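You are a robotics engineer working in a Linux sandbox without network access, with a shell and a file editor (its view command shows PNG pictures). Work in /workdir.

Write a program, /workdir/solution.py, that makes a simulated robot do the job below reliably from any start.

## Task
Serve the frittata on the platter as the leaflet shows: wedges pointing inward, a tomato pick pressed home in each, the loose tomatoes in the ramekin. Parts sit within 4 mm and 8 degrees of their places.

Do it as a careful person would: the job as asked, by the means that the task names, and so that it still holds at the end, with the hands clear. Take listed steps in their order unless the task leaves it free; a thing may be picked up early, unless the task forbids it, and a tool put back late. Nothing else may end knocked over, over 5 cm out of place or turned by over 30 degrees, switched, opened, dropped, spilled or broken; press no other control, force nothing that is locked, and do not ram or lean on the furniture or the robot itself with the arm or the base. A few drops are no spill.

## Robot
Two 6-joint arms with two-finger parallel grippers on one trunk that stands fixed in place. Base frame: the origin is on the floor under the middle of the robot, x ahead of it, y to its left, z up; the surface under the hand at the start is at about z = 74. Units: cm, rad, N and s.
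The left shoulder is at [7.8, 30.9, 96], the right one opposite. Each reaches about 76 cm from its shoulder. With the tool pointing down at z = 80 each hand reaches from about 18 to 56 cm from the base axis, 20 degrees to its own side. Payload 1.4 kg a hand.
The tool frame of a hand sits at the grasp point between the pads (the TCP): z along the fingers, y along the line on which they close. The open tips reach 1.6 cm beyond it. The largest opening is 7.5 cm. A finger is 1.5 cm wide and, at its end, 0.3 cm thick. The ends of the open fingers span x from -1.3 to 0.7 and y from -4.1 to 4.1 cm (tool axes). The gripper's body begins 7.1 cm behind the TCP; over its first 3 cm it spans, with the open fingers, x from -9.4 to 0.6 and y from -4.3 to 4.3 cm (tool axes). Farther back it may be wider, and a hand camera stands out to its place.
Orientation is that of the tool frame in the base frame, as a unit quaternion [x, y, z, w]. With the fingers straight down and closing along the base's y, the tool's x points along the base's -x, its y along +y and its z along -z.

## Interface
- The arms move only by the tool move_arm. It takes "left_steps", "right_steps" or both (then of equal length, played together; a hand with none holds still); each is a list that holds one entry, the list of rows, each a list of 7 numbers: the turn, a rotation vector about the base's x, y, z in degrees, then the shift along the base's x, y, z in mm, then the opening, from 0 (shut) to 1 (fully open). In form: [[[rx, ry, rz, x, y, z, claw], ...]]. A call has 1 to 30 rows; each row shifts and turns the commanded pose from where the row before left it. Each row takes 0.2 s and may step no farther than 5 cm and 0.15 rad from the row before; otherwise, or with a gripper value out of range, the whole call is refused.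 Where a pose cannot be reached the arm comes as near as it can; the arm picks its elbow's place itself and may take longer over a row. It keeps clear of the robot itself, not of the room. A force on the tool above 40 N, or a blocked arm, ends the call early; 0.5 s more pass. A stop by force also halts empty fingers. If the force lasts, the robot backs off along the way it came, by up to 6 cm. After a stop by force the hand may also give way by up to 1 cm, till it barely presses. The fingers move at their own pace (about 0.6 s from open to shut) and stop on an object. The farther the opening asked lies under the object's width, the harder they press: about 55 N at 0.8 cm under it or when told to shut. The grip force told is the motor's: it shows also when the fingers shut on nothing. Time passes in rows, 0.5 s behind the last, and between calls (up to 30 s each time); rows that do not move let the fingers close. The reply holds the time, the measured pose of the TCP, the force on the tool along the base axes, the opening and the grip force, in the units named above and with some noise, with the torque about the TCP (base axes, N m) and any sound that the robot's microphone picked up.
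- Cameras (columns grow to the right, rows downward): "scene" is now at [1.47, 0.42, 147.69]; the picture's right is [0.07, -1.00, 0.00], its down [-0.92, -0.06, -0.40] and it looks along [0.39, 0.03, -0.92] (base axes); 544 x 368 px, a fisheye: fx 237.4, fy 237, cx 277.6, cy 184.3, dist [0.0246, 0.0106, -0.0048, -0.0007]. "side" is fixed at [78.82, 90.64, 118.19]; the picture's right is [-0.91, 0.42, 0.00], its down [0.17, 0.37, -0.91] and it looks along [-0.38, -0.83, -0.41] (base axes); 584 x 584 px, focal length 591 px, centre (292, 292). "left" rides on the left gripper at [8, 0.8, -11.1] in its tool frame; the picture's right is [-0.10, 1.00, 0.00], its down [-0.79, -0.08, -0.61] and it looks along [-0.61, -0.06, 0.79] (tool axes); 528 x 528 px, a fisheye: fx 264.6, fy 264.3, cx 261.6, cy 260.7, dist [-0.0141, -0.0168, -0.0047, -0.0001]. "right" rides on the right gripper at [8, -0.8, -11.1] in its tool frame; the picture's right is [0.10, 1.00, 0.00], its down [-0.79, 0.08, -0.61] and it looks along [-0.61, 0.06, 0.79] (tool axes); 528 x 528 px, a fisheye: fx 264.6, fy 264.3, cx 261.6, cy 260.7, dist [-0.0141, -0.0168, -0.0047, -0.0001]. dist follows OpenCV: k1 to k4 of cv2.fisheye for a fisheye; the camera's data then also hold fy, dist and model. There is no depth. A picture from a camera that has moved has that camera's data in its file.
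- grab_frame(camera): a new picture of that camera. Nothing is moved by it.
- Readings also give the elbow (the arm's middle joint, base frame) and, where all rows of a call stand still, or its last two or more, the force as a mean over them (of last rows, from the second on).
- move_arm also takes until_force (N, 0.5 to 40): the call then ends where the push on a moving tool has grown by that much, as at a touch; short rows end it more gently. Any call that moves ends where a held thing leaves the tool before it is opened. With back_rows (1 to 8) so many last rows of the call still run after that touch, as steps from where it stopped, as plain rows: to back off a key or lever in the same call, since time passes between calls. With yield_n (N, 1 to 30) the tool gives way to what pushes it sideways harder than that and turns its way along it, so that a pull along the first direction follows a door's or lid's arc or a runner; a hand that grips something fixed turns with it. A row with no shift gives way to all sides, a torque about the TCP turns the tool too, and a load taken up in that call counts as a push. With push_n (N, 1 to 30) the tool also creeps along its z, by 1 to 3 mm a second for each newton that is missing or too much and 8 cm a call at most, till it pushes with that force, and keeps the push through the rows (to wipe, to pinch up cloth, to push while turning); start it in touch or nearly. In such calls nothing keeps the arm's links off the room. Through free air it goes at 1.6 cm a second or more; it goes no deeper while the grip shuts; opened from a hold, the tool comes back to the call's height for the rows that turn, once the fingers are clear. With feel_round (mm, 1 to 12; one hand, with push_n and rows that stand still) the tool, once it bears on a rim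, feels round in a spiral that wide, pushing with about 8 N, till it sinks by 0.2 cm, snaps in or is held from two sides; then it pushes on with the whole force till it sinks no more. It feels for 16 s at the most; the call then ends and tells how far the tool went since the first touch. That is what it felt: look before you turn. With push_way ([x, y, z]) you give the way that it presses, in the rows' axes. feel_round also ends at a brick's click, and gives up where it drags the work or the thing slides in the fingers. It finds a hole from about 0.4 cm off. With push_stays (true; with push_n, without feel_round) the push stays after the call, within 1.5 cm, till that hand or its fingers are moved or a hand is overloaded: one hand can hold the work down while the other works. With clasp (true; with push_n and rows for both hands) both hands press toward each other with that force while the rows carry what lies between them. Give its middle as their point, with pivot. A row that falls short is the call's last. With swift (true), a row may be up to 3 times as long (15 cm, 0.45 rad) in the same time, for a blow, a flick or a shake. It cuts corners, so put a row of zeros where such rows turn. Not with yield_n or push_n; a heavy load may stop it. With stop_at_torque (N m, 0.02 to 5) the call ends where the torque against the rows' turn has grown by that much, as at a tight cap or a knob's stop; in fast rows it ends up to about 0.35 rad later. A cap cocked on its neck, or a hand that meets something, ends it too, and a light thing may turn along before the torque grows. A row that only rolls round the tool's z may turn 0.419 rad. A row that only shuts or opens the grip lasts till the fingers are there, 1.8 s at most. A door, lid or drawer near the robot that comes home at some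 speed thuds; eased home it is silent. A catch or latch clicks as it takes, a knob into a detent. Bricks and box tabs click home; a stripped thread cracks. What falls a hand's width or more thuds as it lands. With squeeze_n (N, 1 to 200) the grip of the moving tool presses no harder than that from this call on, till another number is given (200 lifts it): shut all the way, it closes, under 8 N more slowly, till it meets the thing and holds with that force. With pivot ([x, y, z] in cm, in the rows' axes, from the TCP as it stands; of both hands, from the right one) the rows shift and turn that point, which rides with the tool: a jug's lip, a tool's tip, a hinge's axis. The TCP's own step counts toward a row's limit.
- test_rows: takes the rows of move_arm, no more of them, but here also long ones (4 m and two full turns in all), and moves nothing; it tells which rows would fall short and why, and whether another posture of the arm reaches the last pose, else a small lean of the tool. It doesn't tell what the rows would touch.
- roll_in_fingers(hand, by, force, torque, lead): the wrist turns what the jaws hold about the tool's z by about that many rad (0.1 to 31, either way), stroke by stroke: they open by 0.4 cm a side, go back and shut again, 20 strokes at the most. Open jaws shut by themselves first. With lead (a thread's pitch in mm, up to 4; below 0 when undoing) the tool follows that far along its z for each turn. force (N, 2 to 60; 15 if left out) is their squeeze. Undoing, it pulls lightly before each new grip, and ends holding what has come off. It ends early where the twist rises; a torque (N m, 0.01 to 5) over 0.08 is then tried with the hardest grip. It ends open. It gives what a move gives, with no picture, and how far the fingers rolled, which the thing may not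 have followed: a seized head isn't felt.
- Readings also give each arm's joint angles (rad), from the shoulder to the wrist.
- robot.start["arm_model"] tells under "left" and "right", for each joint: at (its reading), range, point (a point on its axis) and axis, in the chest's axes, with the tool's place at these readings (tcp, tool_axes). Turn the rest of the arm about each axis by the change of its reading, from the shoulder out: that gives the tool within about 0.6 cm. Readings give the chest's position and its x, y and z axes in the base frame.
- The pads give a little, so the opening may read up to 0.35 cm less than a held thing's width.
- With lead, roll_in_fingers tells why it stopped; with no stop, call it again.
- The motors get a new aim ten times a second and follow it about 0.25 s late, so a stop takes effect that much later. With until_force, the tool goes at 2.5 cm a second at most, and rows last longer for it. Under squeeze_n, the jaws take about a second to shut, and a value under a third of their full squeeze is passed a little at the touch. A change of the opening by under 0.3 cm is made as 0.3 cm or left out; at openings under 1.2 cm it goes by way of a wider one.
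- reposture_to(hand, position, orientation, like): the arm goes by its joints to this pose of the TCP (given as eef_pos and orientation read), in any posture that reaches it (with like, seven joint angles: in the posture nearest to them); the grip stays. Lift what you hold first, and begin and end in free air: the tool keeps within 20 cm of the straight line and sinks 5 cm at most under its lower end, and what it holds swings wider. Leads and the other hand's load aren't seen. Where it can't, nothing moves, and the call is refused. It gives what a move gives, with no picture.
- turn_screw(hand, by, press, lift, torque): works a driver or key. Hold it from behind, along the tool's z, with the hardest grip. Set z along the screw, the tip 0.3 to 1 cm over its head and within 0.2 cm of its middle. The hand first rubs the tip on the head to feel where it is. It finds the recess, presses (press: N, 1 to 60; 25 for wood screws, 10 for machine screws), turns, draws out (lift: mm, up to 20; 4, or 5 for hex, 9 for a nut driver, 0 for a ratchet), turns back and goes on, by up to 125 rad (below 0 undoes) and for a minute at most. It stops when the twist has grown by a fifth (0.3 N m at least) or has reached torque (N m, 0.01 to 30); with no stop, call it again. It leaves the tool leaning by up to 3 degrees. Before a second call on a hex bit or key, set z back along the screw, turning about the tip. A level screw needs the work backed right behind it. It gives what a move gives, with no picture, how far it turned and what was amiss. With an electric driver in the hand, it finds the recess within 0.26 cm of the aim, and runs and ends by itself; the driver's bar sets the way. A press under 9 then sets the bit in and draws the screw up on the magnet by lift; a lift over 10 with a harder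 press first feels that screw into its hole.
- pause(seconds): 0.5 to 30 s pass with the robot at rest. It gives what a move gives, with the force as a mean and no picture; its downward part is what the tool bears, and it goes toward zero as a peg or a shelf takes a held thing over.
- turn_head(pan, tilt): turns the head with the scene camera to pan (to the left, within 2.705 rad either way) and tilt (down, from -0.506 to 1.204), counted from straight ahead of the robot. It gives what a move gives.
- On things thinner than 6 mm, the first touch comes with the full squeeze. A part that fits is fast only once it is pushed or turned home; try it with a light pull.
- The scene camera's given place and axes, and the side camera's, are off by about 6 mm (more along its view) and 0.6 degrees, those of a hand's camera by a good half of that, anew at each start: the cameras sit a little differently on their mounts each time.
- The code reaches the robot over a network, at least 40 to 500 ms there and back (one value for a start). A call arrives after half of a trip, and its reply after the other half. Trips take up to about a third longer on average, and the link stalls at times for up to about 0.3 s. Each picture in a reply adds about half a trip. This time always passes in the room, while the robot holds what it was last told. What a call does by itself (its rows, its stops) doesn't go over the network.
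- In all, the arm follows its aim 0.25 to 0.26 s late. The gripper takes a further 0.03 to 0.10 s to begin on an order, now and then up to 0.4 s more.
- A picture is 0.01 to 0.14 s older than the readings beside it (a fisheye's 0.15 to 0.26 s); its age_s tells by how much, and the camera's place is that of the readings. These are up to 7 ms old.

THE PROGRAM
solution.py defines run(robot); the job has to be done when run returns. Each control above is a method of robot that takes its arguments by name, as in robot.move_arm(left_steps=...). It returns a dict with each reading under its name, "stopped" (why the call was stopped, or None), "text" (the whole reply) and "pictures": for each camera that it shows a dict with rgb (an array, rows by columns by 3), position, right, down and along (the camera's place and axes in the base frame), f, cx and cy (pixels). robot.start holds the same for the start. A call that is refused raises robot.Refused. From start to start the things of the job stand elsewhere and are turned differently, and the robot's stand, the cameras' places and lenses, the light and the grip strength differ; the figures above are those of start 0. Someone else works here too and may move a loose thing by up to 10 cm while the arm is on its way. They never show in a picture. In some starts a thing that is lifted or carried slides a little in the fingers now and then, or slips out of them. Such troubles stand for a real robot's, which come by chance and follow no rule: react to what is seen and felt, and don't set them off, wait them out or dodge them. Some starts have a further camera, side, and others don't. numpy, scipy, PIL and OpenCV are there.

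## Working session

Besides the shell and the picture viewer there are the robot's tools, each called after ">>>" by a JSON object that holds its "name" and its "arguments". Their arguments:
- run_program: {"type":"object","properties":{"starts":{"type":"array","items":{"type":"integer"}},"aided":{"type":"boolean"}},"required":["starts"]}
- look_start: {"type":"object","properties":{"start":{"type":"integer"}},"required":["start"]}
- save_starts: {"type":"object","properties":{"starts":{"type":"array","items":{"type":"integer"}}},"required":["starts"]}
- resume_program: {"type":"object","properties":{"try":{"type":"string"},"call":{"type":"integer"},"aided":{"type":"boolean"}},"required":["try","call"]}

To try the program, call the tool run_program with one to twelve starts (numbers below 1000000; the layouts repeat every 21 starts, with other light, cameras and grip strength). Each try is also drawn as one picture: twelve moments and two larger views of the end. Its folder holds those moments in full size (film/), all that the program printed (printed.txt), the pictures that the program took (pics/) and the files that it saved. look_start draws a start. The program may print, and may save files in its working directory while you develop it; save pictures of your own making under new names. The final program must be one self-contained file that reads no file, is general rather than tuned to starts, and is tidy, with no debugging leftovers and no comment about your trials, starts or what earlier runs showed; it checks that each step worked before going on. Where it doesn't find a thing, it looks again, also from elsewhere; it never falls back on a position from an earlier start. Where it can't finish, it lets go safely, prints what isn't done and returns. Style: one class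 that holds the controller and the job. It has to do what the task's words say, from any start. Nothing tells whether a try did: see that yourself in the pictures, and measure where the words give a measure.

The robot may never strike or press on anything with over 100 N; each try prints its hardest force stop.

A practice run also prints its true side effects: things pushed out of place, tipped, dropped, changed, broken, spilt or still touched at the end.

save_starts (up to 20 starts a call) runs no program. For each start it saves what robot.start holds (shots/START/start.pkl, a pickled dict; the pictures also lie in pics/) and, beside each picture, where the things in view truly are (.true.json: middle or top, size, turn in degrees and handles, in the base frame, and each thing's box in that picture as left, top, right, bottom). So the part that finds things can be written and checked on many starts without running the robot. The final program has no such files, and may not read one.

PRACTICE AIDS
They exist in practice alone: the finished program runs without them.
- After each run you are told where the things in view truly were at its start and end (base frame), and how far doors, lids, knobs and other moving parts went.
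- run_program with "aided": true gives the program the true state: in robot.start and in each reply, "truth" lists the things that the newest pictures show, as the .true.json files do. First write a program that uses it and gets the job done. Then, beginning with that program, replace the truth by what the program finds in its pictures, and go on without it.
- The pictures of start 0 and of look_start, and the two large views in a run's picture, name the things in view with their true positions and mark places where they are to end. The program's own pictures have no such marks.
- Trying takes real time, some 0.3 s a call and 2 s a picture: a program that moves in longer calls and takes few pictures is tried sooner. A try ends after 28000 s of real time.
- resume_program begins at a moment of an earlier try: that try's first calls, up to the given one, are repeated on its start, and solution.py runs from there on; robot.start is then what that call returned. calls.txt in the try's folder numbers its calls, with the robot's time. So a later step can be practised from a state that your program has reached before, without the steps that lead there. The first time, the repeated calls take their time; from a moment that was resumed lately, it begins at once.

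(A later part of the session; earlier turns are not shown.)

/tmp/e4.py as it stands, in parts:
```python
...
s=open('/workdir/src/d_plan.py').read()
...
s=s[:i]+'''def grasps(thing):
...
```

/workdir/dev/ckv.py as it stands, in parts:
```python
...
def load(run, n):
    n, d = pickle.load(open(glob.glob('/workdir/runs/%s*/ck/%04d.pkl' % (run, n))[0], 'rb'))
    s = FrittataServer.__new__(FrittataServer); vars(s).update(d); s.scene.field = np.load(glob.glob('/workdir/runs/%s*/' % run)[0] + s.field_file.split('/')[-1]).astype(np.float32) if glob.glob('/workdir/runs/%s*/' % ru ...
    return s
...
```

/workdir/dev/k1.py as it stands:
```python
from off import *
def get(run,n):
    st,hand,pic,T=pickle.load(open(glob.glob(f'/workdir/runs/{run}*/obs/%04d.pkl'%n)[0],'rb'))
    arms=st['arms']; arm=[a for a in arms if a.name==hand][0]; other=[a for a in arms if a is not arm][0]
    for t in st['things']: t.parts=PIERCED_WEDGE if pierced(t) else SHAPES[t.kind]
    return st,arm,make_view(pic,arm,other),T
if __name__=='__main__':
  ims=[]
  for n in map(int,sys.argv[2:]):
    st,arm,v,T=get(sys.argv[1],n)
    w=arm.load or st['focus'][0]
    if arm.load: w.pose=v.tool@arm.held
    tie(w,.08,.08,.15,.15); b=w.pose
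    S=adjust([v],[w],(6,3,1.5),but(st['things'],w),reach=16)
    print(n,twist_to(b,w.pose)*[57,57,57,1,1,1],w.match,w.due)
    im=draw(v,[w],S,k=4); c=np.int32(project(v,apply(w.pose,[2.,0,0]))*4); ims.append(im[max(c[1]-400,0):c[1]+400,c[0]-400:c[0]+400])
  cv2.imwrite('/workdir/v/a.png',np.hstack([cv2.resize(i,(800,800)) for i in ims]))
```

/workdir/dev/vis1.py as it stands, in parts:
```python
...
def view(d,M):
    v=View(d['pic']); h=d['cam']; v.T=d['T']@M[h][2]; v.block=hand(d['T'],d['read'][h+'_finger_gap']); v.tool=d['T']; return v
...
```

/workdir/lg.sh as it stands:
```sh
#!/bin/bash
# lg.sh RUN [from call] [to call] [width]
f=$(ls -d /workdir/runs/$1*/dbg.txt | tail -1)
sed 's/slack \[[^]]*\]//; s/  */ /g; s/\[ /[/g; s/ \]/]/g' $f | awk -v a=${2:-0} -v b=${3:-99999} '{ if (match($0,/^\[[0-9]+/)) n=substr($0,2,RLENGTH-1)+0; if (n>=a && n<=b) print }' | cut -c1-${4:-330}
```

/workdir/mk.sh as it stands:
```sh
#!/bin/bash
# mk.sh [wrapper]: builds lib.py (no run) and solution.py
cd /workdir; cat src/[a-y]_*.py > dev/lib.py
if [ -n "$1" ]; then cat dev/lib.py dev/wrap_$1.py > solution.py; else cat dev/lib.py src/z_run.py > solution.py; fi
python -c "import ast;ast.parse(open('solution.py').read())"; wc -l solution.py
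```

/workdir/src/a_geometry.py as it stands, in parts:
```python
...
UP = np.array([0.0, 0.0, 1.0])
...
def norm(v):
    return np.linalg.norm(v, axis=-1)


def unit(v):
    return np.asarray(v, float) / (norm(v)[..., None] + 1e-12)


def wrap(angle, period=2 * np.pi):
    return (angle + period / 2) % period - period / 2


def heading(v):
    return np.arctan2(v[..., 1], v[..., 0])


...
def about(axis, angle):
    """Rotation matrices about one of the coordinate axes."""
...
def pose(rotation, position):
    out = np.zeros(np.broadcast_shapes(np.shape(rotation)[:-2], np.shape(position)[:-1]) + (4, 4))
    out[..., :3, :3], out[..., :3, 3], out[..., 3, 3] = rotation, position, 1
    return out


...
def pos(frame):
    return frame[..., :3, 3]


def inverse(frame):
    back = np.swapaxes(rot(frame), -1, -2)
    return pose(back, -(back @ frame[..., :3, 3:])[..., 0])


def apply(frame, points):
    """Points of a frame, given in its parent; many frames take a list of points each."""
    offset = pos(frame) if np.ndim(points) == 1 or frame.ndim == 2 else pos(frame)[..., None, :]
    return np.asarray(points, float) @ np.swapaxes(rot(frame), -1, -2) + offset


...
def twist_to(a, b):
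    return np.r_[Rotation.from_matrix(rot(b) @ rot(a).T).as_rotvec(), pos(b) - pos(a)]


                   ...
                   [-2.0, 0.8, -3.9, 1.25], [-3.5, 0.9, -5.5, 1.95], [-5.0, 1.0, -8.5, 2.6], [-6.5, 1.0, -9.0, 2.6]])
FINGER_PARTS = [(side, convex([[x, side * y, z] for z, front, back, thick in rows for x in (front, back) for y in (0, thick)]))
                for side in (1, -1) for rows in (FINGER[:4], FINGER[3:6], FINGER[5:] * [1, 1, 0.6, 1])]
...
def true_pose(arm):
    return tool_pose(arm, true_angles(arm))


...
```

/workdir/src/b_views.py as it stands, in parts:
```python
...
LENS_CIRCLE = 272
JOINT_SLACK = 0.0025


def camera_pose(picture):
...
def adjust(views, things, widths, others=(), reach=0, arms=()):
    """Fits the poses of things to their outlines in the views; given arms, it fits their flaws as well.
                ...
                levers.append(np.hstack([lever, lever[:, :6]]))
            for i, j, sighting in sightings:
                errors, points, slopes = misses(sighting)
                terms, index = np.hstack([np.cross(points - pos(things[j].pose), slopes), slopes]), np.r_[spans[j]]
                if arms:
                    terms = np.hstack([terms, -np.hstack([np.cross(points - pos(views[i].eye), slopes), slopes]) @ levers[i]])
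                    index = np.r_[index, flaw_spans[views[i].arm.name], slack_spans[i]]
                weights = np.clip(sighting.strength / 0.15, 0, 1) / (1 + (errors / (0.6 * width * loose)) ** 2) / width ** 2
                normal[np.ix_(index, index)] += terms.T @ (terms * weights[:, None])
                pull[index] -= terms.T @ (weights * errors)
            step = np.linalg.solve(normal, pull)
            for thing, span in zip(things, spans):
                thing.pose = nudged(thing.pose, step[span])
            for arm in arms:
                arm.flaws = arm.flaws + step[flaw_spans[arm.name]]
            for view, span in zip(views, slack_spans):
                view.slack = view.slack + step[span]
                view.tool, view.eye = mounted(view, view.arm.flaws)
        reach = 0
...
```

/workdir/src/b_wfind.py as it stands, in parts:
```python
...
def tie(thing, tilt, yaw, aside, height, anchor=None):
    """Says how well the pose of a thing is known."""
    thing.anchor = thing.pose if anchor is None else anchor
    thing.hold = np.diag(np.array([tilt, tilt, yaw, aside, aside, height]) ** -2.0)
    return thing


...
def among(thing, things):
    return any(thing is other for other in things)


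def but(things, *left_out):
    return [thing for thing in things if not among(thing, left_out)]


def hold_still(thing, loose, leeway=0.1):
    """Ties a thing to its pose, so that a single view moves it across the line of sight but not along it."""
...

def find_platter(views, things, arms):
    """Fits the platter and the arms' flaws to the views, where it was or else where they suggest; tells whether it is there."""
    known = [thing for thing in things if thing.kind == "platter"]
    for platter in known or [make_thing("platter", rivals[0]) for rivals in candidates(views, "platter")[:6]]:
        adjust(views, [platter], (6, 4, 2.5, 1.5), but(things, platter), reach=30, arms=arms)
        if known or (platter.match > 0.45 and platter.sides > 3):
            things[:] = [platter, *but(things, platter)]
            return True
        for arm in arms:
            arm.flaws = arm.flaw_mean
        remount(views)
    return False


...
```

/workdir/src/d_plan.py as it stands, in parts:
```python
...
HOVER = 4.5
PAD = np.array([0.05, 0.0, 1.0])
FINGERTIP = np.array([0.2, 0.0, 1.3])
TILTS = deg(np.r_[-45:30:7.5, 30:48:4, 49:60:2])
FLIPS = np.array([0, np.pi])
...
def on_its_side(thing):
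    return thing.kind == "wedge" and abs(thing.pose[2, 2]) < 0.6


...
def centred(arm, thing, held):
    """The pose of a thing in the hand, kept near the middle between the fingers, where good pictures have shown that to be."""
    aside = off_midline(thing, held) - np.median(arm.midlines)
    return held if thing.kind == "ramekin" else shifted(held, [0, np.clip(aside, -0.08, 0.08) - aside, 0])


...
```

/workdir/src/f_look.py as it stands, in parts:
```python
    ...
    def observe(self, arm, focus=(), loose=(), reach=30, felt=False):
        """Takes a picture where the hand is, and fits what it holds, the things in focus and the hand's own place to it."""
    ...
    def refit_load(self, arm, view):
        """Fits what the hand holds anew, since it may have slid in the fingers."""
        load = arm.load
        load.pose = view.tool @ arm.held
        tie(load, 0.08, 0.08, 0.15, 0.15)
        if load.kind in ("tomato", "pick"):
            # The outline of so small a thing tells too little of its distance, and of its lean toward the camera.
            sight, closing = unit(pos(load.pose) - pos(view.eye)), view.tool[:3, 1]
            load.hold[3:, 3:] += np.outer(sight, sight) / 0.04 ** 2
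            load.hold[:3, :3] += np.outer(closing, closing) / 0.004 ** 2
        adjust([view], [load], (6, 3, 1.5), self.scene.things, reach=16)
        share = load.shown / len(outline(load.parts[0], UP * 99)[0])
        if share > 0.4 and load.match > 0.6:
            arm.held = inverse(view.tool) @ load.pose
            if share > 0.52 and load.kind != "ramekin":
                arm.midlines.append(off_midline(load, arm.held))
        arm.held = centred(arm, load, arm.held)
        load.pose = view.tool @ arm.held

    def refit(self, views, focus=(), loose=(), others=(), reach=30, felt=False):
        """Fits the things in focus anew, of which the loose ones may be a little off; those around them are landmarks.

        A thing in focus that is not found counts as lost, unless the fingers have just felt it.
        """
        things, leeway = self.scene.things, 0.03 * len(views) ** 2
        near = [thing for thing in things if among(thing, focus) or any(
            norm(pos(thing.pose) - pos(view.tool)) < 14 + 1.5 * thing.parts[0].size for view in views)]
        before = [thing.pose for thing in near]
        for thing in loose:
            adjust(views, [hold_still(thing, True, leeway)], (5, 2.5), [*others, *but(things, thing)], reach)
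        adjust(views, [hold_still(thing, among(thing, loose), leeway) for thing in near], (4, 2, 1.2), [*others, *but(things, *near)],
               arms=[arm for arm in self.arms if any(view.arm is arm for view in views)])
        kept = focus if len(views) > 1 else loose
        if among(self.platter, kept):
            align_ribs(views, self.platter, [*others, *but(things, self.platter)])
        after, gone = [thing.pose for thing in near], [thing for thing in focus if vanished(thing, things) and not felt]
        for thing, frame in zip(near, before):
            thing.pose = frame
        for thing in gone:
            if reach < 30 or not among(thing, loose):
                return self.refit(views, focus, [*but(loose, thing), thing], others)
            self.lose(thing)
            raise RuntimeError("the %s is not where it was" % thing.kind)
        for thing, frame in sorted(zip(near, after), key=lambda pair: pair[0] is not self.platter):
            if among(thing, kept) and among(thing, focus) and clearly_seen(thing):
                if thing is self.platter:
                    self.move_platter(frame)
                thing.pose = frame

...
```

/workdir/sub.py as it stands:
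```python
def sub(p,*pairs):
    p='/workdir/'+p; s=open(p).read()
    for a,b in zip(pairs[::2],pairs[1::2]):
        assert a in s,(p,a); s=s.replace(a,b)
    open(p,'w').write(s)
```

View /workdir/v/a.png

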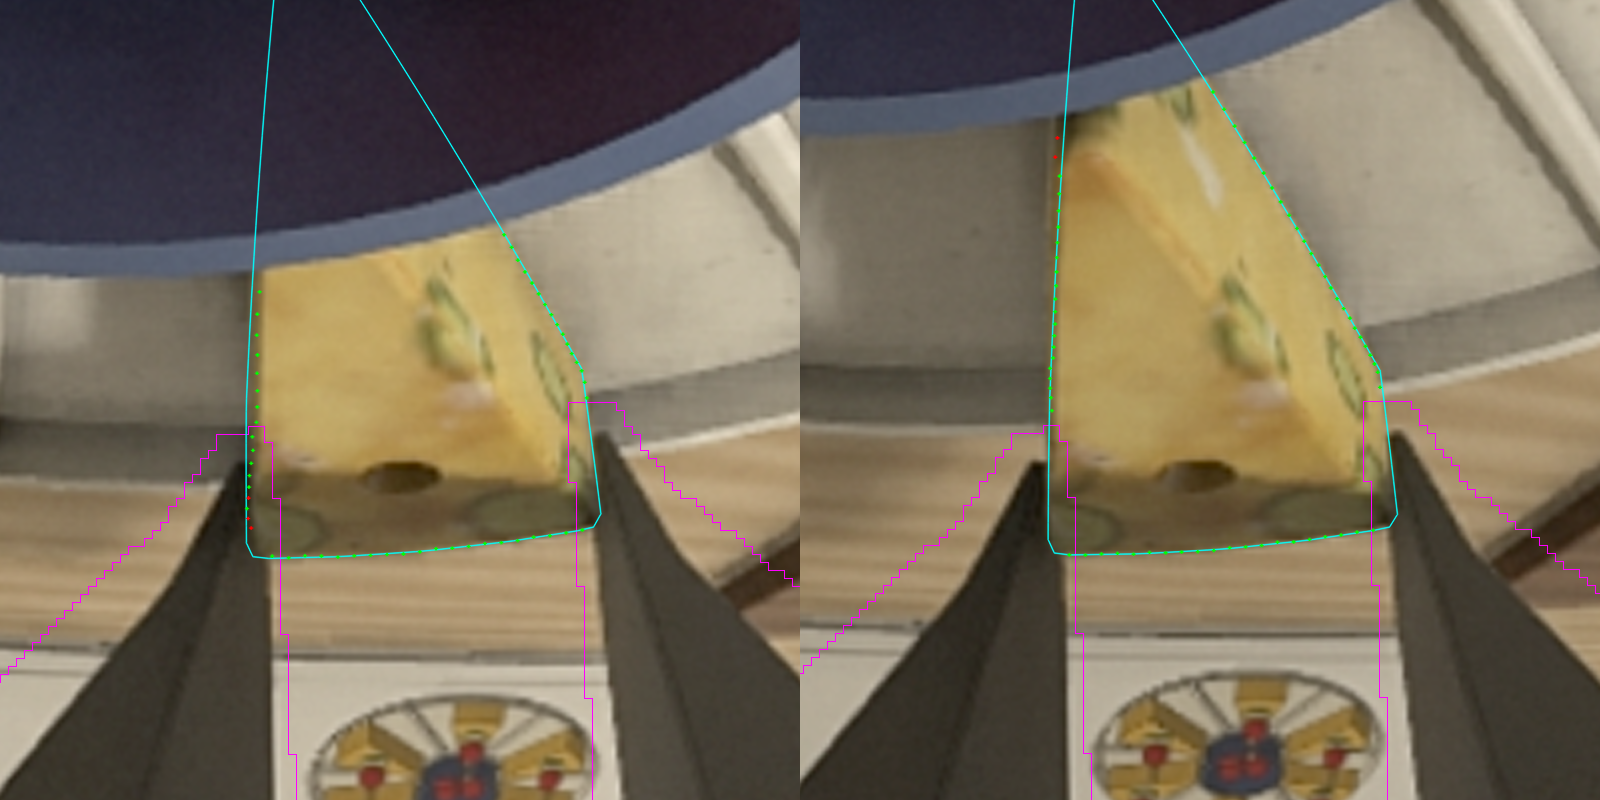

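```bash
cd /workdir/dev; cat > k2.py <<'E'
from k1 import *
import lib
class S(FrittataServer):
    def __init__(s,st): s.arms=st['arms']; s.left,s.right=s.arms; s.scene=Record(things=st['things']); s.platter=st['platter']; s.lost=[]
run=sys.argv[1]
for n in map(int,sys.argv[2:]):
    st,arm,v,T=get(run,n); s=S(st)
    t0=v.tool; prev=true_pose(arm)
    if arm.load: arm.load.pose=v.tool@arm.held
    w=arm.load or st['focus'][0]; b=w.pose
    tp=[u for u in T if 'platter' in u['name']]; off=pos(s.platter.pose)-tp[0]['centre']+.8*UP if tp else 0
    tw=min([np.array(u['centre'])+off for u in T if 'wedge' in u['name']],key=lambda c:norm(c-pos(b)))
    s.refit([v],st['focus'],st['loose'],[arm.load] if arm.load else [],12,True)
    print(n,'slack',v.slack*1e3,'prev-kin',pos(prev)-pos(t0),'fit-kin',twist_to(t0,v.tool)*[57,57,57,1,1,1],'eye',pos(v.eye),'w before',pos(b)-tw,'after',pos(w.pose)-tw)
    print('    ',[(t.kind,t.due,round(t.match,2)) for t in st['things'] if norm(pos(t.pose)-pos(v.tool))<14+1.5*t.parts[0].size])
E
python k2.py 043_start16 475 481 484 496 504 507 517 525 528
```

```text
475 slack [-0.95  1.85 -1.86 -2.7  -0.57 -3.19] prev-kin [-0.06 -0.05  0.01] fit-kin [-0.02 -0.07 -0.22  0.03 -0.09 -0.03] eye [40.73 -3.25 86.49] w before [-0.    0.1   0.02] after [ 0.12  0.18 -0.03]
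     [('platter', 35, np.float64(0.97)), ('board', 111, np.float64(0.86)), ('ramekin', 36, np.float64(1.0)), ('tomato', 14, np.float64(0.14)), ('tomato', 25, np.float64(0.68)), ('tomato', 0, 0.0), ('tomato', 0, 0.0), ('wedge', 83, np.float64(0.71)), ('wedge', 0, 0.0), ('wedge', 81, np.float64(0.93))]
481 slack [ 1.67  1.2  -1.62 -1.36 -0.68 -1.97] prev-kin [ 0.01 -0.12  0.03] fit-kin [-0.03 -0.04 -0.01  0.09  0.05 -0.01] eye [40.91 -3.07 81.76] w before [ 0.22  0.08 -0.03] after [ 0.44  0.22 -0.05]
     [('platter', 30, np.float64(1.0)), ('board', 76, np.float64(0.63)), ('ramekin', 34, np.float64(1.0)), ('tomato', 25, np.float64(0.28)), ('tomato', 36, np.float64(0.47)), ('tomato', 0, 0.0), ('tomato', 0, 0.0), ('wedge', 48, np.float64(0.81)), ('wedge', 0, 0.0), ('wedge', 49, np.float64(0.98))]
484 slack [ 1.84  3.01 -1.64 -3.21 -2.79 -3.68] prev-kin [0.07 0.02 0.  ] fit-kin [-0.08  0.04 -0.12  0.08  0.02 -0.11] eye [41.31 -3.06 83.06] w before [0.38 0.23 0.01] after [0.38 0.23 0.01]
     [('platter', 34, np.float64(0.91)), ('board', 88, np.float64(0.67)), ('ramekin', 34, np.float64(1.0)), ('tomato', 18, np.float64(0.17)), ('tomato', 28, np.float64(0.68)), ('tomato', 0, 0.0), ('tomato', 0, 0.0), ('wedge', 68, np.float64(0.71)), ('wedge', 0, 0.0)]
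496 slack [ 1.35  2.53 -2.38 -3.94 -0.37 -3.21] prev-kin [-0.02 -0.04  0.03] fit-kin [-0.05 -0.13 -0.08  0.13  0.   -0.04] eye [41.02 -3.59 86.87] w before [-0.02  0.    0.02] after [-0.01  0.01  0.01]
     [('platter', 34, np.float64(1.0)), ('board', 112, np.float64(0.87)), ('ramekin', 34, np.float64(1.0)), ('tomato', 12, np.float64(0.0)), ('tomato', 21, np.float64(0.86)), ('tomato', 0, 0.0), ('tomato', 0, 0.0), ('wedge', 85, np.float64(0.85)), ('wedge', 0, 0.0), ('wedge', 82, np.float64(0.95))]
504 slack [ 2.52  2.28 -0.69 -2.07 -1.17 -1.78] prev-kin [ 0.1  -0.   -0.05] fit-kin [-0.02  0.03  0.04  0.08  0.1  -0.1 ] eye [40.85 -3.14 81.91] w before [-0.01  0.01  0.01] after [ 0.33  0.21 -0.05]
     [('platter', 30, np.float64(1.0)), ('board', 76, np.float64(0.38)), ('ramekin', 36, np.float64(1.0)), ('tomato', 27, np.float64(0.22)), ('tomato', 36, np.float64(0.53)), ('tomato', 0, 0.0), ('tomato', 11, np.float64(0.82)), ('wedge', 58, np.float64(0.79)), ('wedge', 0, 0.0), ('wedge', 47, np.float64(1.0))]
507 slack [ 2.65  3.5  -1.92 -3.3  -1.62 -2.37] prev-kin [ 0.07  0.08 -0.07] fit-kin [-0.06 -0.    0.01  0.12  0.07 -0.12] eye [41.13 -2.84 82.96] w before [0.32 0.11 0.04] after [0.32 0.11 0.04]
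     [('platter', 33, np.float64(0.97)), ('board', 87, np.float64(0.7)), ('ramekin', 35, np.float64(1.0)), ('tomato', 22, np.float64(0.27)), ('tomato', 36, np.float64(0.58)), ('tomato', 0, 0.0), ('tomato', 0, 0.0), ('wedge', 65, np.float64(0.82)), ('wedge', 0, 0.0)]
517 slack [ 1.27  3.92 -1.59 -3.43  0.21 -2.33] prev-kin [-0.03 -0.03 -0.01] fit-kin [ 0.04 -0.03 -0.04  0.09  0.03 -0.14] eye [40.6  -3.18 85.53] w before [-0.01  0.05  0.02] after [ 0.05  0.06 -0.  ]
     [('platter', 35, np.float64(1.0)), ('board', 102, np.float64(0.77)), ('ramekin', 38, np.float64(1.0)), ('tomato', 22, np.float64(0.27)), ('tomato', 36, np.float64(0.64)), ('tomato', 0, 0.0), ('tomato', 0, 0.0), ('wedge', 81, np.float64(0.77)), ('wedge', 0, 0.0), ('wedge', 77, np.float64(1.0))]
525 slack [ 2.7   2.65 -1.04 -2.48 -1.46 -1.26] prev-kin [ 0.04  0.02 -0.13] fit-kin [-0.06  0.02  0.07  0.1   0.09 -0.1 ] eye [41.   -3.44 81.65] w before [ 0.05  0.06 -0.  ] after [ 0.32  0.22 -0.04]
     [('platter', 30, np.float64(1.0)), ('board', 74, np.float64(0.57)), ('ramekin', 34, np.float64(1.0)), ('tomato', 26, np.float64(0.19)), ('tomato', 36, np.float64(0.5)), ('tomato', 0, 0.0), ('tomato', 10, np.float64(0.8)), ('wedge', 52, np.float64(0.83)), ('wedge', 0, 0.0), ('wedge', 46, np.float64(0.89))]
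528 slack [ 1.5   2.55 -2.12 -3.43 -2.49 -3.41] prev-kin [ 0.06  0.04 -0.07] fit-kin [-0.11 -0.02 -0.12  0.1  -0.   -0.07] eye [41.47 -3.4  83.25] w before [0.22 0.21 0.04] after [0.22 0.21 0.04]
     [('platter', 33, np.float64(0.94)), ('board', 89, np.float64(0.69)), ('ramekin', 34, np.float64(1.0)), ('tomato', 17, np.float64(0.12)), ('tomato', 26, np.float64(0.77)), ('tomato', 0, 0.0), ('tomato', 0, 0.0), ('wedge', 71, np.float64(0.73)), ('wedge', 0, 0.0)]
```

```bash
cd /workdir/dev; cat > k3.py <<'E'
from k1 import *
import lib
class S(FrittataServer):
    def __init__(s,st,v): s.arms=st['arms']; s.left,s.right=s.arms; s.scene=Record(things=st['things']); s.platter=st['platter']; s.lost=[]; s.v=v
    def look(s,arm): arm.reading=s.v.reading; return s.v
def err(s,w,T):
    tp=[u for u in T if 'platter' in u['name']]; off=(pos(s.platter.pose)-tp[0]['centre']+.8*UP)*[1,1,0] if tp else np.array([0,.25,0])
    m=[u for u in T if 'wedge' in u['name']]
    if not m: return np.full(4,np.nan)
    u=min(m,key=lambda u:norm(np.array(u['centre'])-pos(w.pose))); d=pos(w.pose)-u['centre']-off
    if norm(d)>2: return np.full(4,np.nan)
    return np.r_[d@about(2,heading(w.pose[:3,0])),np.degrees(wrap(heading(w.pose[:3,0])-np.radians(u['yaw'])))]
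R=[]
for run in sys.argv[1:]:
    held=None; line=''; rec=None
    for f in sorted(glob.glob(f'/workdir/runs/{run}/obs/*.pkl')):
        n=int(f[-8:-4]); st=pickle.load(open(f,'rb')); arm=[a for a in st[0]['arms'] if a.name==st[1]][0]
        felt=not arm.load and arm.squeeze>5 and st[0]['focus'] and st[0]['focus'][0].kind=='wedge' and arm.name=='left' and not on_its_side(st[0]['focus'][0])
        if not (felt or (arm.load and arm.load.kind=='wedge' and held is not None)): held=None; continue
        st,arm,v,T=get(run,n); s=S(st,v)
        try:
            if felt:
                w=st['focus'][0]; sg=np.sign((pos(w.pose)-pos(v.eye))@w.pose[:3,0]); e0=err(s,w,T); s.observe(arm,[w],[w],12,felt=True); held=centred(arm,w,inverse(true_pose(arm))@w.pose)
                rec=dict(run=run,n=n,sg=sg,gap=arm.gap,e0=e0,e=[err(s,w,T)],plat=[False]); R.append(rec)
            else:
                arm.held=held; s.observe(arm,st['focus']); held=arm.held; rec['e'].append(err(s,arm.load,T)); rec['plat'].append(bool(st['focus']))
        except RuntimeError as e: held=None
if '-v' in sys.argv or 1:
    for r in R:
        if r['plat'][-1]: print(r['run'][9:],r['n'],'%+d %.1f'%(r['sg'],r['gap']),r['e0'][:1],*[e[:3] for e in r['e']],file=open('/tmp/k3_%s.txt'%sys.argv[1],'a'))
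A=np.array([[r['sg']*r['e0'][0],r['sg']*r['e'][0][0],r['sg']*r['e'][-1][0],*r['e'][-1][1:]] for r in R if r['plat'][-1]])
print(len(A),'mean',np.nanmean(A,0),'rms',np.sqrt(np.nanmean(A**2,0)))
E
rm -f /tmp/k3_*; python k3.py 043_start16 043_start14 & python k3.py 043_start6 043_start9; wait; cat /tmp/k3_*
```

```text
41 mean [ 0.18  0.4   0.42  0.05 -0.35 -0.08] rms [0.33 0.59 0.55 0.16 0.57 0.82]
45 mean [ 0.06  0.31  0.35  0.01 -0.16  0.26] rms [0.2  0.41 0.4  0.09 0.29 0.86]
16 245 +1 4.8 [-0.05] [ 0.29  0.14 -0.01] [ 0.7   0.06 -0.25] [ 0.84  0.11 -0.48]
16 273 +1 4.8 [0.24] [ 0.26 -0.12 -0.31] [ 0.41  0.08 -0.28]
16 294 +1 4.8 [0.03] [-0.03 -0.31 -0.  ] [ 0.14  0.16 -0.05]
16 315 +1 4.8 [0.28] [0.79 0.13 0.  ] [ 0.19  0.06 -0.25] [ 0.26  0.04 -0.3 ]
16 344 +1 4.8 [-0.05] [ 0.55  0.16 -0.03] [ 0.39  0.13 -0.1 ]
16 366 +1 4.8 [0.05] [ 0.5   0.21 -0.03] [ 0.47  0.15 -0.05]
16 389 +1 4.8 [0.] [ 0.42  0.15 -0.02] [ 0.32  0.11 -0.07]
16 410 +1 4.8 [-0.1] [ 0.23 -0.03 -0.02] [ 0.21  0.06 -0.09]
16 457 +1 4.8 [-0.05] [ 0.02 -0.08 -0.01] [ 0.31 -0.01 -0.47] [ 0.5  -0.07 -0.39]
16 481 +1 4.8 [0.24] [ 0.49  0.02 -0.05] [ 0.58  0.06 -0.25]
16 504 +1 4.8 [-0.01] [ 0.38  0.07 -0.05] [ 0.53 -0.02 -0.19]
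16 525 +1 4.8 [0.07] [ 0.38  0.08 -0.04] [ 0.52  0.09 -0.11]
16 546 +1 4.8 [0.26] [ 0.39  0.09 -0.03] [ 0.38  0.05 -0.08]
16 568 +1 4.9 [0.16] [ 0.35  0.09 -0.03] [ 0.4  0.1 -0.1]
16 588 +1 4.9 [0.18] [ 0.34  0.1  -0.04] [ 0.4   0.06 -0.16]
16 609 +1 4.9 [-0.22] [-0.12 -0.2  -0.02] [0.09 0.15 0.06] [0.08 0.09 0.11]
16 635 +1 4.8 [0.05] [ 0.41 -0.15 -0.03] [ 0.37 -0.11 -0.12]
16 654 +1 4.9 [0.06] [ 0.19 -0.15 -0.04] [ 0.35 -0.12 -0.13]
16 709 -1 4.9 [0.5] [ 0.18 -0.27  0.  ] [-0.14 -0.08 -0.07] [-0.11  0.08 -0.09]
16 736 +1 4.8 [0.11] [ 0.08  0.04 -0.02] [0.12 0.03 0.03]
16 757 +1 4.8 [-0.01] [ 0.46 -0.18 -0.01] [ 0.45 -0.13 -0.2 ]
16 777 +1 4.8 [0.1] [ 0.57 -0.21 -0.  ] [ 0.49 -0.16 -0.16]
16 800 +1 4.8 [0.07] [ 0.14 -0.   -0.01] [ 0.04 -0.07 -0.  ]
16 858 -1 4.8 [-0.44] [-0.45 -0.07  0.  ] [-0.08  0.12 -0.03] [-0.18  0.07 -0.14]
16 885 -1 3.4 [0.09] [ 0.04  0.05 -0.03] [-0.07  0.03 -0.14]
14 209 -1 5.1 [0.04] [ 0.08 -0.01  0.29] [-0.06 -0.05  0.08] [-0.03 -0.14  0.12]
14 233 +1 4.9 [-0.19] [-0.08  0.07  0.01] [ 0.15 -0.01 -0.12] [ 0.28 -0.06 -0.16]
14 254 +1 4.9 [0.08] [0.11 0.02 0.02] [0.02 0.07 0.07] [ 0.29 -0.02  0.03]
14 278 +1 4.9 [0.02] [ 0.74 -0.05 -0.03] [ 0.55  0.04 -0.15]
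14 303 +1 4.9 [-0.05] [ 0.52 -0.01 -0.01] [ 0.51  0.04 -0.12]
14 326 +1 4.8 [0.06] [ 0.6  -0.02 -0.04] [ 0.68 -0.01 -0.22]
14 349 +1 4.8 [-0.] [ 0.61  0.02 -0.02] [ 0.62  0.12 -0.2 ]
14 370 +1 4.9 [0.04] [ 0.53  0.11 -0.02] [ 0.49  0.14 -0.12]
14 389 +1 4.9 [0.02] [ 0.45  0.14 -0.01] [ 0.53  0.09 -0.11]
14 441 +1 4.9 [0.16] [ 0.34  0.23 -0.01] [ 0.05 -0.09 -0.41] [ 0.22 -0.17 -0.2 ]
14 465 +1 4.9 [-0.04] [ 0.05 -0.1  -0.03] [ 0.19 -0.12 -0.09]
14 491 +1 4.9 [-0.13] [-0.25  0.21 -0.  ] [-0.68 -0.07 -1.75] [-0.08 -0.03 -1.48] [-0.04 -0.07 -1.53]
14 516 +1 4.9 [0.01] [0.07 0.07 0.01] [-0.06  0.08  0.09]
14 561 -1 4.8 [-0.38] [-0.5   0.36 -0.01] [-0.12 -0.05 -0.09] [-0.17 -0.03 -0.16]
14 592 +1 4.9 [-0.11] [ 0.1  -0.07 -0.02] [ 0.16 -0.12 -0.1 ]
14 613 -1 4.8 [0.15] [-0.28  0.   -0.02] [-0.3  -0.02 -0.12]
14 634 -1 4.8 [-0.12] [-0.93  0.12 -0.03] [-0.72 -0.01 -0.22]
14 655 +1 4.8 [-0.07] [ 0.3  -0.02 -0.01] [ 0.34 -0.01 -0.11]
14 676 -1 4.8 [-0.73] [-0.53 -0.25 -0.01] [-0.51 -0.18 -0.35]
14 696 -1 4.8 [-0.42] [-0.52 -0.06 -0.02] [-0.44 -0.01 -0.11]
6 229 +1 4.8 [-0.13] [-0.06  0.04 -0.01] [ 0.18  0.07 -0.2 ] [ 0.23 -0.   -0.23]
6 252 +1 4.8 [-0.22] [-0.07  0.01 -0.03] [ 0.16  0.12 -0.19] [ 0.11 -0.23 -0.55]
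6 280 +1 4.8 [0.04] [ 0.41 -0.12 -0.  ] [ 0.44  0.04 -0.13]
6 338 +1 4.8 [-0.07] [-0.07  0.08  0.01] [ 0.16  0.15 -0.19] [ 0.22  0.11 -0.38]
6 385 +1 4.8 [0.19] [ 0.34 -0.06 -0.  ] [ 0.41 -0.46  0.05] [ 0.27 -0.16 -0.39]
6 411 +1 4.8 [-0.16] [-0.11  0.05 -0.02] [-0.07 -0.01  0.1 ] [-0.05  0.08  0.04]
6 459 -1 4.8 [0.28] [ 0.09 -0.08 -0.01] [-0.18 -0.02 -0.1 ] [-0.25 -0.08 -0.11]
6 481 -1 4.8 [-0.06] [-0.18 -0.   -0.03] [-0.25 -0.01 -0.14]
6 504 -1 4.8 [0.07] [-0.39  0.02 -0.02] [-0.33 -0.03 -0.04]
6 525 -1 4.8 [-0.33] [-0.39 -0.03 -0.01] [-0.25 -0.02 -0.1 ]
6 545 -1 4.8 [-0.19] [-0.35  0.03 -0.01] [-0.21  0.07 -0.07]
6 567 -1 4.8 [-0.1] [-0.29  0.01 -0.02] [-0.25  0.07 -0.  ]
6 588 -1 4.8 [0.55] [ 0.5  -0.25 -0.  ] [-0.12 -0.11 -0.09] [-0.09 -0.06 -0.18]
9 346 +1 4.8 [-0.17] [-0.18  0.21 -0.01] [ 0.18  0.07 -0.15] [ 0.2   0.09 -0.07]
9 370 +1 4.8 [0.26] [ 0.74  0.19 -0.01] [ 0.84  0.06 -0.28]
9 394 +1 4.8 [0.21] [ 0.87  0.2  -0.  ] [ 0.77  0.07 -0.65]
9 418 +1 4.8 [0.18] [ 0.18  0.23 -1.69] [ 0.18  0.36 -1.63]
9 439 +1 4.8 [0.4] [ 1.19  0.27 -0.3 ] [ 1.14  0.06 -0.82]
9 462 +1 4.8 [0.13] [ 0.13  0.31 -1.79] [ 0.08  0.29 -1.79]
9 483 +1 4.8 [0.12] [ 0.19  0.58 -0.01] [ 0.1   0.32 -0.11] [ 0.31  0.3  -0.18]
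9 506 +1 4.8 [0.61] [ 0.95  0.06 -0.01] [ 0.99  0.15 -0.31]
9 532 +1 4.8 [0.67] [ 0.87  0.03 -0.01] [ 0.83  0.22 -0.25]
9 558 +1 4.8 [0.59] [ 0.96  0.02 -0.01] [ 1.02  0.17 -0.2 ]
9 581 +1 4.8 [0.59] [ 0.94  0.01 -0.  ] [ 0.93  0.18 -0.14]
9 607 +1 4.8 [0.51] [ 0.8   0.   -0.01] [ 0.85  0.11 -0.25]
9 630 +1 4.8 [0.55] [ 1.06 -0.04 -0.  ] [ 1.09  0.2  -0.28]
9 656 +1 4.9 [0.55] [ 0.87  0.02 -0.01] [ 0.47  0.21 -0.71]
9 680 +1 4.8 [0.62] [ 1.31 -0.03 -0.3 ] [ 0.74  0.22 -1.02]
9 722 +1 4.8 [0.1] [ 0.22  0.47 -0.04] [ 0.74 -0.18 -0.35] [ 0.79 -0.06 -0.4 ]
9 747 +1 4.8 [-0.01] [ 0.15 -0.11 -0.05] [ 0.35 -0.11 -0.26]
9 767 +1 3.2 [0.44] [ 0.54 -0.1  -0.17] [-0.15 -0.24  0.14] [ 0.01 -0.2   0.17]
9 835 +1 4.9 [0.38] [ 0.43 -0.23 -0.01] [ 0.22 -0.32 -0.07] [ 0.2  -0.22  0.01]
9 859 +1 4.8 [0.01] [ 0.12  0.24 -1.7 ] [ 0.08  0.36 -1.67]
9 878 +1 4.8 [0.51] [ 0.92 -0.06 -0.  ] [ 1.02  0.03 -0.25]
9 969 -1 4.8 [-0.26] [-0.31  0.47 -0.01] [-0.13 -0.15 -0.08] [-0.23 -0.05 -0.18]
9 992 +1 4.8 [0.22] [ 0.89  0.15 -0.3 ] [ 0.58  0.01 -0.6 ]
9 1017 -1 3.3 [-0.16] [-0.19 -0.12 -0.02] [-0.16 -0.15 -0.08]
9 1088 +1 5.0 [0.08] [ 0.15 -0.07 -0.04] [ 0.28 -0.07 -0.12]
9 1265 +1 3.6 [0.15] [ 0.37  0.09 -0.24] [ 0.4   0.08 -0.13] [ 0.41  0.1  -0.14]
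9 1552 +1 4.8 [-0.04] [-0.01 -0.02 -0.01] [ 0.03 -0.05 -0.03]
9 1573 +1 4.9 [-0.05] [-0.07 -0.03  0.01] [-0.08 -0.03  0.01]
```

```bash
cd /workdir; cp -r src src_bak8; python - <<'E'
from sub import sub
sub('src/b_views.py','''                normal[np.ix_(index, index)] += terms.T @ (terms * weights[:, None])
                pull[index] -= terms.T @ (weights * errors)
''','''                # A whole outline may be found a little too wide or too narrow, which tells nothing of its distance.
                weights = np.diag(weights) - np.outer(weights, weights) / (weights.sum() + EDGE_DOUBT ** -2)
                normal[np.ix_(index, index)] += terms.T @ weights @ terms
                pull[index] -= terms.T @ weights @ errors
''','''JOINT_SLACK = 0.0025
''','''JOINT_SLACK = 0.0025
EDGE_DOUBT = 0.8
''')
E
./mk.sh dev; cd dev; rm -f /tmp/k3_*; python k3.py 043_start16 043_start14 & python k3.py 043_start6 043_start9; wait; cd ..; ./lg.sh 043_start9 386 440 330 | grep -v "PARK\|SET_DOWN\|settle"
```

```text
2385 solution.py
41 mean [ 0.18  0.25  0.27  0.05 -0.24 -0.06] rms [0.33 0.41 0.39 0.15 0.53 0.81]
45 mean [ 0.06  0.24  0.22  0.02 -0.09  0.29] rms [0.2  0.33 0.28 0.1  0.25 0.85]
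[386 1058s] INSPECT wedge d [0.04 0.06 0.14 -0.55 0.29 -0.02] m0.90/197 local [-0.47 0.04 -0.03] 0 platter [42.77 1.52 74.] 0.5 elev [75, 66]
[386 1058s] STEP 12 {'ramekin': 1, 'tomato': 4, 'wedge': 0, 'pick': 0} 0 real 1210
[386 1058s] TAKE left wedge [50.28 -2.69 76.07] gap 6.4 cost 5.7 ybt [-29. -0. 34.] at [4.17 0. 0.3]
[388 1066s] obs l | wedge [50.41 -2.69 76.06] -29.9 d[0.01 -0.02 -0.48 0.12 0. -0.01] m0.98/84 true [50.6, -2.8, 76.1] -29.0/0
[391 1073s] fingers 5.04 (5.05, 2.1)
[393 1075s] fingers 0.00 14 (4.81, 11.6)
[394 1075s] obs l | wedge [51.02 -2.94 76.1] -29.5 d[-0.05 -0.06 0.42 0.62 -0.25 0.04] m0.65/55 true [50.7, -2.8, 76.1] -29.0/0
[395 1078s] release [50.67 -2.96 76.1] -29.5 gap 6.6 cost 0.1
[397 1081s] obs l | platter [42.77 1.52 74.] 0.5 d[0. 0. 0. 0. 0. 0.] m0.90/41 true [43.3, 1.4, 74.8] -90.0/0 | HELD [3.14 -0.05 -0.79] at [51.07 -3.08 78.15] d[-0.18 5.65 -1.6 0.06 -0.12 -0.14] m0.77/81 b40 true [50.9, -2.9, 78.8] -29.0/9
[404 1099s] fingers 6.61 (6.61, 0.0)
[410 1114s] INSPECT wedge d [-0.05 0.02 -3.37 -0.63 0.29 0.02] m0.62/195 local [-0.59 -0.03 0.02] -3 platter [42.66 1.54 74.] 0.5 elev [74, 67]
[410 1114s] STEP 13 {'ramekin': 1, 'tomato': 4, 'wedge': 0, 'pick': 0} 0 real 1262
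[410 1114s] TAKE left wedge [50.04 -2.67 76.11] gap 6.4 cost 7.1 ybt [-33. -0. 34.] at [4.17 0. 0.3]
[412 1122s] obs l | wedge [50.04 -2.67 76.11] -32.9 d[0. 0. 0. 0. 0. 0.] m0.56/81 true [50.5, -2.9, 77.8] -30.0/24
[415 1129s] fingers 5.04 (5.05, 2.0)
[417 1131s] fingers 0.00 14 (4.81, 11.3)
[418 1131s] obs l | wedge [50.04 -2.67 76.11] -32.9 d[0. 0. 0. 0. 0. 0.] m0.55/62 true [50.4, -2.9, 77.8] -31.0/24
[419 1134s] release [50.56 -2.94 76.1] -29.5 gap 6.6 cost 0.7
[421 1137s] obs l | platter [42.66 1.54 74.] 0.5 d[0. 0. 0. 0. 0. 0.] m0.88/42 true [43.3, 1.4, 74.8] -90.0/0 | HELD [3.61 0.08 -1.04] at [50.6 -2.84 77.27] d[0. 0. 0. 0. -0. 0.] m0.22/69 b34 true [50.9, -3.2, 78.9] -28.0/25
[425 1147s] fingers 6.61 (6.61, 0.0)
[431 1162s] INSPECT wedge d [0.01 0.08 1.93 -0.5 0.03 0.01] m0.89/197 local [-0.42 -0.2 0.01] 2 platter [42.63 1.55 74.] 0.5 elev [73, 66]
[431 1162s] STEP 14 {'ramekin': 1, 'tomato': 4, 'wedge': 0, 'pick': 0} 0 real 1304
[431 1162s] TAKE left wedge [50.06 -2.9 76.11] gap 6.4 cost 8.9 ybt [-28. -0. 34.] at [4.17 0. 0.3]
[433 1170s] obs l | wedge [50.29 -2.83 76.07] -28.5 d[0.03 -0.03 -0.92 0.23 0.07 -0.04] m0.92/84 true [50.5, -3.0, 76.4] -27.0/4
[436 1177s] fingers 5.04 (5.05, 1.4)
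[438 1179s] fingers 0.00 14 (4.81, 11.4)
[439 1179s] obs l | wedge [51.01 -3.16 76.1] -26.9 d[-0.04 -0.06 1.6 0.72 -0.32 0.03] m0.59/59 true [50.5, -3.0, 76.4] -27.0/4
[440 1182s] release [50.52 -2.93 76.1] -29.5 gap 6.6 cost 0.1
```

```bash
cd /workdir; python - <<'E'
from sub import sub
sub('src/f_look.py','''        tie(load, 0.08, 0.08, 0.15, 0.15)
        if load.kind in ("tomato", "pick"):
            # The outline of so small a thing tells too little of its distance, and of its lean toward the camera.
            sight, closing = unit(pos(load.pose) - pos(view.eye)), view.tool[:3, 1]
            load.hold[3:, 3:] += np.outer(sight, sight) / 0.04 ** 2
            load.hold[:3, :3] += np.outer(closing, closing) / 0.004 ** 2
''','''        pin_depth(tie(load, 0.08, 0.08, 0.15, 0.15), view)
        if load.kind == "pick":
            # Its outline tells too little of its lean toward the camera.
            load.hold[:3, :3] += np.outer(view.tool[:3, 1], view.tool[:3, 1]) / 0.004 ** 2
''','''        before = [thing.pose for thing in near]
        for thing in loose:
            adjust(views, [hold_still(thing, True, leeway)], (5, 2.5), [*others, *but(things, thing)], reach)
        adjust(views, [hold_still(thing, among(thing, loose), leeway) for thing in near], (4, 2, 1.2), [*others, *but(things, *near)],
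''','''        before = [thing.pose for thing in near]

        def tied(thing):
            hold_still(thing, among(thing, loose), leeway)
            return pin_depth(thing, views[0]) if felt and among(thing, focus) and thing.kind == "wedge" else thing

        for thing in loose:
            adjust(views, [tied(thing)], (5, 2.5), [*others, *but(things, thing)], reach)
        adjust(views, [tied(thing) for thing in near], (4, 2, 1.2), [*others, *but(things, *near)],
''')
sub('src/b_wfind.py','''def find_platter(''','''def pin_depth(thing, view):
    """Ties the distance from a hand's camera to what is between its pads; one picture tells too little of that."""
    pad = apply(view.tool, PAD)
    sight = unit(pad - pos(view.eye))
    lever = np.r_[np.cross(pad - pos(thing.pose), sight), sight]
    thing.hold = thing.hold + np.outer(lever, lever) / 0.03 ** 2
    return thing


def find_platter(''')
sub('src/d_plan.py','''PAD = np.array([0.05, 0.0, 1.0])
FINGERTIP = np.array([0.2, 0.0, 1.3])
''','')
sub('src/a_geometry.py','''FINGER_PARTS =''','''PAD = np.array([0.05, 0.0, 1.0])
FINGERTIP = np.array([0.2, 0.0, 1.3])
FINGER_PARTS =''')
E
./mk.sh dev; cd dev; rm -f /tmp/k3_*; python k3.py 043_start16 043_start14 & python k3.py 043_start6 043_start9; wait; cat /tmp/k3_*
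```

```text
2397 solution.py
41 mean [ 0.18  0.21  0.18  0.05 -0.24 -0.05] rms [0.33 0.35 0.28 0.16 0.53 0.89]
45 mean [ 0.06  0.09  0.09  0.02 -0.06  0.39] rms [0.2  0.21 0.15 0.1  0.23 1.02]
16 245 +1 4.8 [-0.05] [-0.04  0.05  0.01] [ 0.21  0.08 -0.09] [ 0.17  0.05 -0.24]
16 273 +1 4.8 [0.24] [ 0.21 -0.34 -0.31] [ 0.21 -0.05 -0.43]
16 294 +1 4.8 [0.03] [ 0.03 -0.14 -0.01] [ 0.06  0.16 -0.05]
16 315 +1 4.8 [0.28] [0.33 0.23 0.02] [-0.08  0.09 -0.06] [-0.03  0.07 -0.07]
16 344 +1 4.8 [-0.05] [-0.03  0.16  0.01] [-0.01  0.12  0.03]
16 366 +1 4.8 [0.05] [ 0.07 -0.14  0.01] [ 0.06  0.08 -0.01]
16 389 +1 4.8 [0.] [0.03 0.1  0.01] [-0.04  0.09  0.01]
16 410 +1 4.8 [-0.1] [-0.07 -0.12  0.01] [-0.03  0.09  0.02]
16 457 +1 4.8 [-0.05] [-0.03 -0.08  0.  ] [ 0.14  0.01 -0.42] [ 0.22 -0.06 -0.29]
16 481 +1 4.8 [0.24] [0.26 0.05 0.  ] [ 0.29  0.09 -0.1 ]
16 504 +1 4.8 [-0.01] [0.05 0.07 0.01] [ 0.14 -0.01  0.01]
16 525 +1 4.8 [0.07] [0.12 0.06 0.01] [0.13 0.12 0.08]
16 546 +1 4.8 [0.26] [0.28 0.11 0.  ] [0.18 0.07 0.01]
16 568 +1 4.9 [0.16] [0.19 0.1  0.01] [0.14 0.12 0.04]
16 588 +1 4.9 [0.18] [0.19 0.12 0.01] [ 0.24  0.07 -0.09]
16 609 +1 4.9 [-0.22] [-0.14 -0.2   0.  ] [-0.04  0.13  0.2 ] [-0.09  0.05  0.22]
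16 635 +1 4.8 [0.05] [ 0.24 -0.13 -0.01] [ 0.16 -0.09  0.03]
16 654 +1 4.9 [0.06] [ 0.16 -0.14 -0.03] [ 0.22 -0.14 -0.03]
16 709 -1 4.9 [0.5] [ 0.46 -0.26  0.01] [ 0.07 -0.13 -0.02] [ 0.08  0.05 -0.06]
16 736 +1 4.8 [0.11] [ 0.08  0.04 -0.01] [0.11 0.02 0.11]
16 757 +1 4.8 [-0.01] [ 0.16 -0.16  0.  ] [ 0.19 -0.12 -0.07]
16 777 +1 4.8 [0.1] [ 0.24 -0.19 -0.  ] [ 0.22 -0.15 -0.03]
16 800 +1 4.8 [0.07] [ 0.14  0.02 -0.02] [ 0.06 -0.05  0.01]
16 858 -1 4.8 [-0.44] [-0.46 -0.05  0.  ] [0.   0.1  0.04] [-0.04  0.05 -0.01]
16 885 -1 3.4 [0.09] [ 0.08  0.03 -0.01] [ 0.01  0.01 -0.02]
14 209 -1 5.1 [0.04] [0.06 0.   0.38] [-0.13  0.02  0.25] [-0.12 -0.07  0.28]
14 233 +1 4.9 [-0.19] [-0.18  0.07  0.01] [-0.12  0.02  0.06] [-0.08 -0.05  0.04]
14 254 +1 4.9 [0.08] [ 0.08  0.06 -0.01] [0.02 0.1  0.03] [ 0.2   0.01 -0.03]
14 278 +1 4.9 [0.02] [0.02 0.16 0.01] [-0.03  0.14 -0.03]
14 303 +1 4.9 [-0.05] [-0.04  0.15  0.03] [ 0.03  0.14 -0.03]
14 326 +1 4.8 [0.06] [0.08 0.14 0.02] [ 0.17  0.08 -0.05]
14 349 +1 4.8 [-0.] [0.02 0.22 0.02] [ 0.08  0.19 -0.05]
14 370 +1 4.9 [0.04] [0.07 0.25 0.02] [ 0.12  0.22 -0.05]
14 389 +1 4.9 [0.02] [0.08 0.23 0.04] [ 0.21  0.15 -0.03]
14 441 +1 4.9 [0.16] [0.16 0.17 0.01] [ 0.04 -0.05 -0.26] [-0.01 -0.15 -0.06]
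14 465 +1 4.9 [-0.04] [ 0.02 -0.09 -0.02] [ 0.1  -0.11 -0.06]
14 491 +1 4.9 [-0.13] [-0.1   0.25 -0.01] [-0.51 -0.15 -1.36] [-0.2 -0.1 -1.2] [-0.27 -0.14 -1.3 ]
14 516 +1 4.9 [0.01] [ 0.13  0.08 -0.03] [0.02 0.08 0.03]
14 561 -1 4.8 [-0.38] [-0.39  0.26  0.  ] [ 0.05 -0.06  0.09] [ 0.01 -0.05  0.09]
14 592 +1 4.9 [-0.11] [-0.07 -0.05  0.  ] [-0.04 -0.1  -0.06]
14 613 -1 4.8 [0.15] [ 0.06 -0.05  0.05] [ 0.07 -0.06  0.01]
14 634 -1 4.8 [-0.12] [-0.13 -0.02  0.  ] [-0.07 -0.06 -0.07]
14 655 +1 4.8 [-0.07] [-0.03  0.04  0.03] [ 0.05  0.06 -0.  ]
14 676 -1 4.8 [-0.73] [-0.73 -0.25 -0.01] [-0.19  0.04 -0.3 ]
14 696 -1 4.8 [-0.42] [-0.44 -0.08  0.  ] [-0.42 -0.   -0.13]
6 229 +1 4.8 [-0.13] [-0.13  0.06  0.01] [-0.06  0.12 -0.03] [-0.09  0.04 -0.06]
6 252 +1 4.8 [-0.22] [-0.22 -0.02 -0.01] [-0.13  0.19  0.03] [-0.22 -0.16 -0.34]
6 280 +1 4.8 [0.04] [ 0.08 -0.05  0.04] [ 0.17  0.08 -0.09]
6 338 +1 4.8 [-0.07] [-0.07  0.08  0.01] [ 0.07  0.18 -0.13] [ 0.03  0.1  -0.25]
6 385 +1 4.8 [0.19] [0.19 0.14 0.03] [ 0.23 -0.42  0.21] [-0.02 -0.14 -0.17]
6 411 +1 4.8 [-0.16] [-0.12  0.05  0.01] [-0.15  0.02  0.18] [-0.13  0.11  0.15]
6 459 -1 4.8 [0.28] [ 0.25 -0.06  0.01] [ 0.09 -0.03  0.04] [-0.05 -0.11 -0.02]
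6 481 -1 4.8 [-0.06] [-0.06 -0.02 -0.  ] [-0.05 -0.03 -0.09]
6 504 -1 4.8 [0.07] [ 0.06 -0.03  0.  ] [ 0.04 -0.06  0.  ]
6 525 -1 4.8 [-0.33] [-0.33 -0.06 -0.01] [-0.26 -0.03 -0.12]
6 545 -1 4.8 [-0.19] [-0.19 -0.01 -0.  ] [-0.12  0.05 -0.08]
6 567 -1 4.8 [-0.1] [-0.1  -0.03  0.  ] [-0.12  0.06  0.01]
6 588 -1 4.8 [0.55] [ 0.52 -0.23 -0.  ] [-0.08 -0.12 -0.04] [-0.03 -0.07 -0.11]
9 346 +1 4.8 [-0.17] [-0.19  0.19 -0.02] [ 0.04  0.07 -0.14] [-0.01  0.05 -0.14]
9 370 +1 4.8 [0.26] [ 0.26  0.11 -0.04] [ 0.28  0.08 -0.08]
9 394 +1 4.8 [0.21] [ 0.21  0.05 -0.03] [ 0.22 -0.02 -0.66]
9 418 +1 4.8 [0.18] [ 0.18  0.23 -1.69] [ 0.2   0.34 -1.63]
9 439 +1 4.8 [0.4] [ 0.39  0.05 -0.34] [ 0.34  0.09 -0.72]
9 462 +1 4.8 [0.13] [ 0.13  0.31 -1.79] [ 0.12  0.27 -1.77]
9 483 +1 4.8 [0.12] [0.11 0.6  0.01] [-0.08  0.33  0.04] [ 0.06  0.31 -0.04]
9 506 +1 4.8 [0.61] [ 0.65  0.07 -0.  ] [0.53 0.1  0.03]
9 532 +1 4.8 [0.67] [ 0.71  0.03 -0.02] [ 0.55  0.22 -0.11]
9 558 +1 4.8 [0.59] [ 0.64  0.02 -0.01] [0.55 0.14 0.16]
9 581 +1 4.8 [0.59] [ 0.64  0.   -0.01] [0.48 0.15 0.15]
9 607 +1 4.8 [0.51] [ 0.57  0.   -0.01] [ 0.51  0.12 -0.06]
9 630 +1 4.8 [0.55] [ 0.54  0.07 -0.02] [0.44 0.14 0.05]
9 656 +1 4.9 [0.55] [ 0.6   0.01 -0.01] [ 0.51  0.21 -0.68]
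9 680 +1 4.8 [0.62] [ 0.54  0.19 -0.35] [ 0.45  0.25 -0.88]
9 722 +1 4.8 [0.1] [ 0.05  0.55 -0.01] [ 0.38 -0.18 -0.23] [ 0.39 -0.09 -0.26]
9 747 +1 4.8 [-0.01] [ 0.07 -0.1  -0.01] [ 0.11 -0.12 -0.12]
9 767 +1 3.2 [0.44] [ 0.46 -0.14 -0.12] [-0.31 -0.25  0.19] [-0.17 -0.21  0.23]
9 835 +1 4.9 [0.38] [ 0.52 -0.21 -0.02] [ 0.15 -0.36  0.07] [ 0.1  -0.26  0.13]
9 859 +1 4.8 [0.01] [ 0.03  0.27 -1.69] [ 0.02  0.38 -1.67]
9 878 +1 4.8 [0.51] [ 0.51  0.15 -0.03] [0.47 0.03 0.1 ]
9 969 -1 4.8 [-0.26] [-0.29  0.44  0.  ] [ 0.05 -0.17  0.14] [-0.02 -0.09  0.09]
9 992 +1 4.8 [0.22] [ 0.22  0.17 -0.34] [ 0.16  0.02 -0.41]
9 1017 -1 3.3 [-0.16] [-0.23 -0.15 -0.03] [-0.15 -0.18 -0.04]
9 1088 +1 5.0 [0.08] [ 0.13 -0.02  0.02] [ 0.24 -0.04  0.05]
9 1265 +1 3.6 [0.15] [ 0.2   0.09 -0.14] [ 0.19  0.1  -0.07] [ 0.21  0.12 -0.08]
9 1552 +1 4.8 [-0.04] [ 0.12 -0.   -0.06] [ 0.13 -0.03 -0.09]
9 1573 +1 4.9 [-0.05] [ 0.05 -0.02 -0.07] [ 0.02  0.   -0.11]
```

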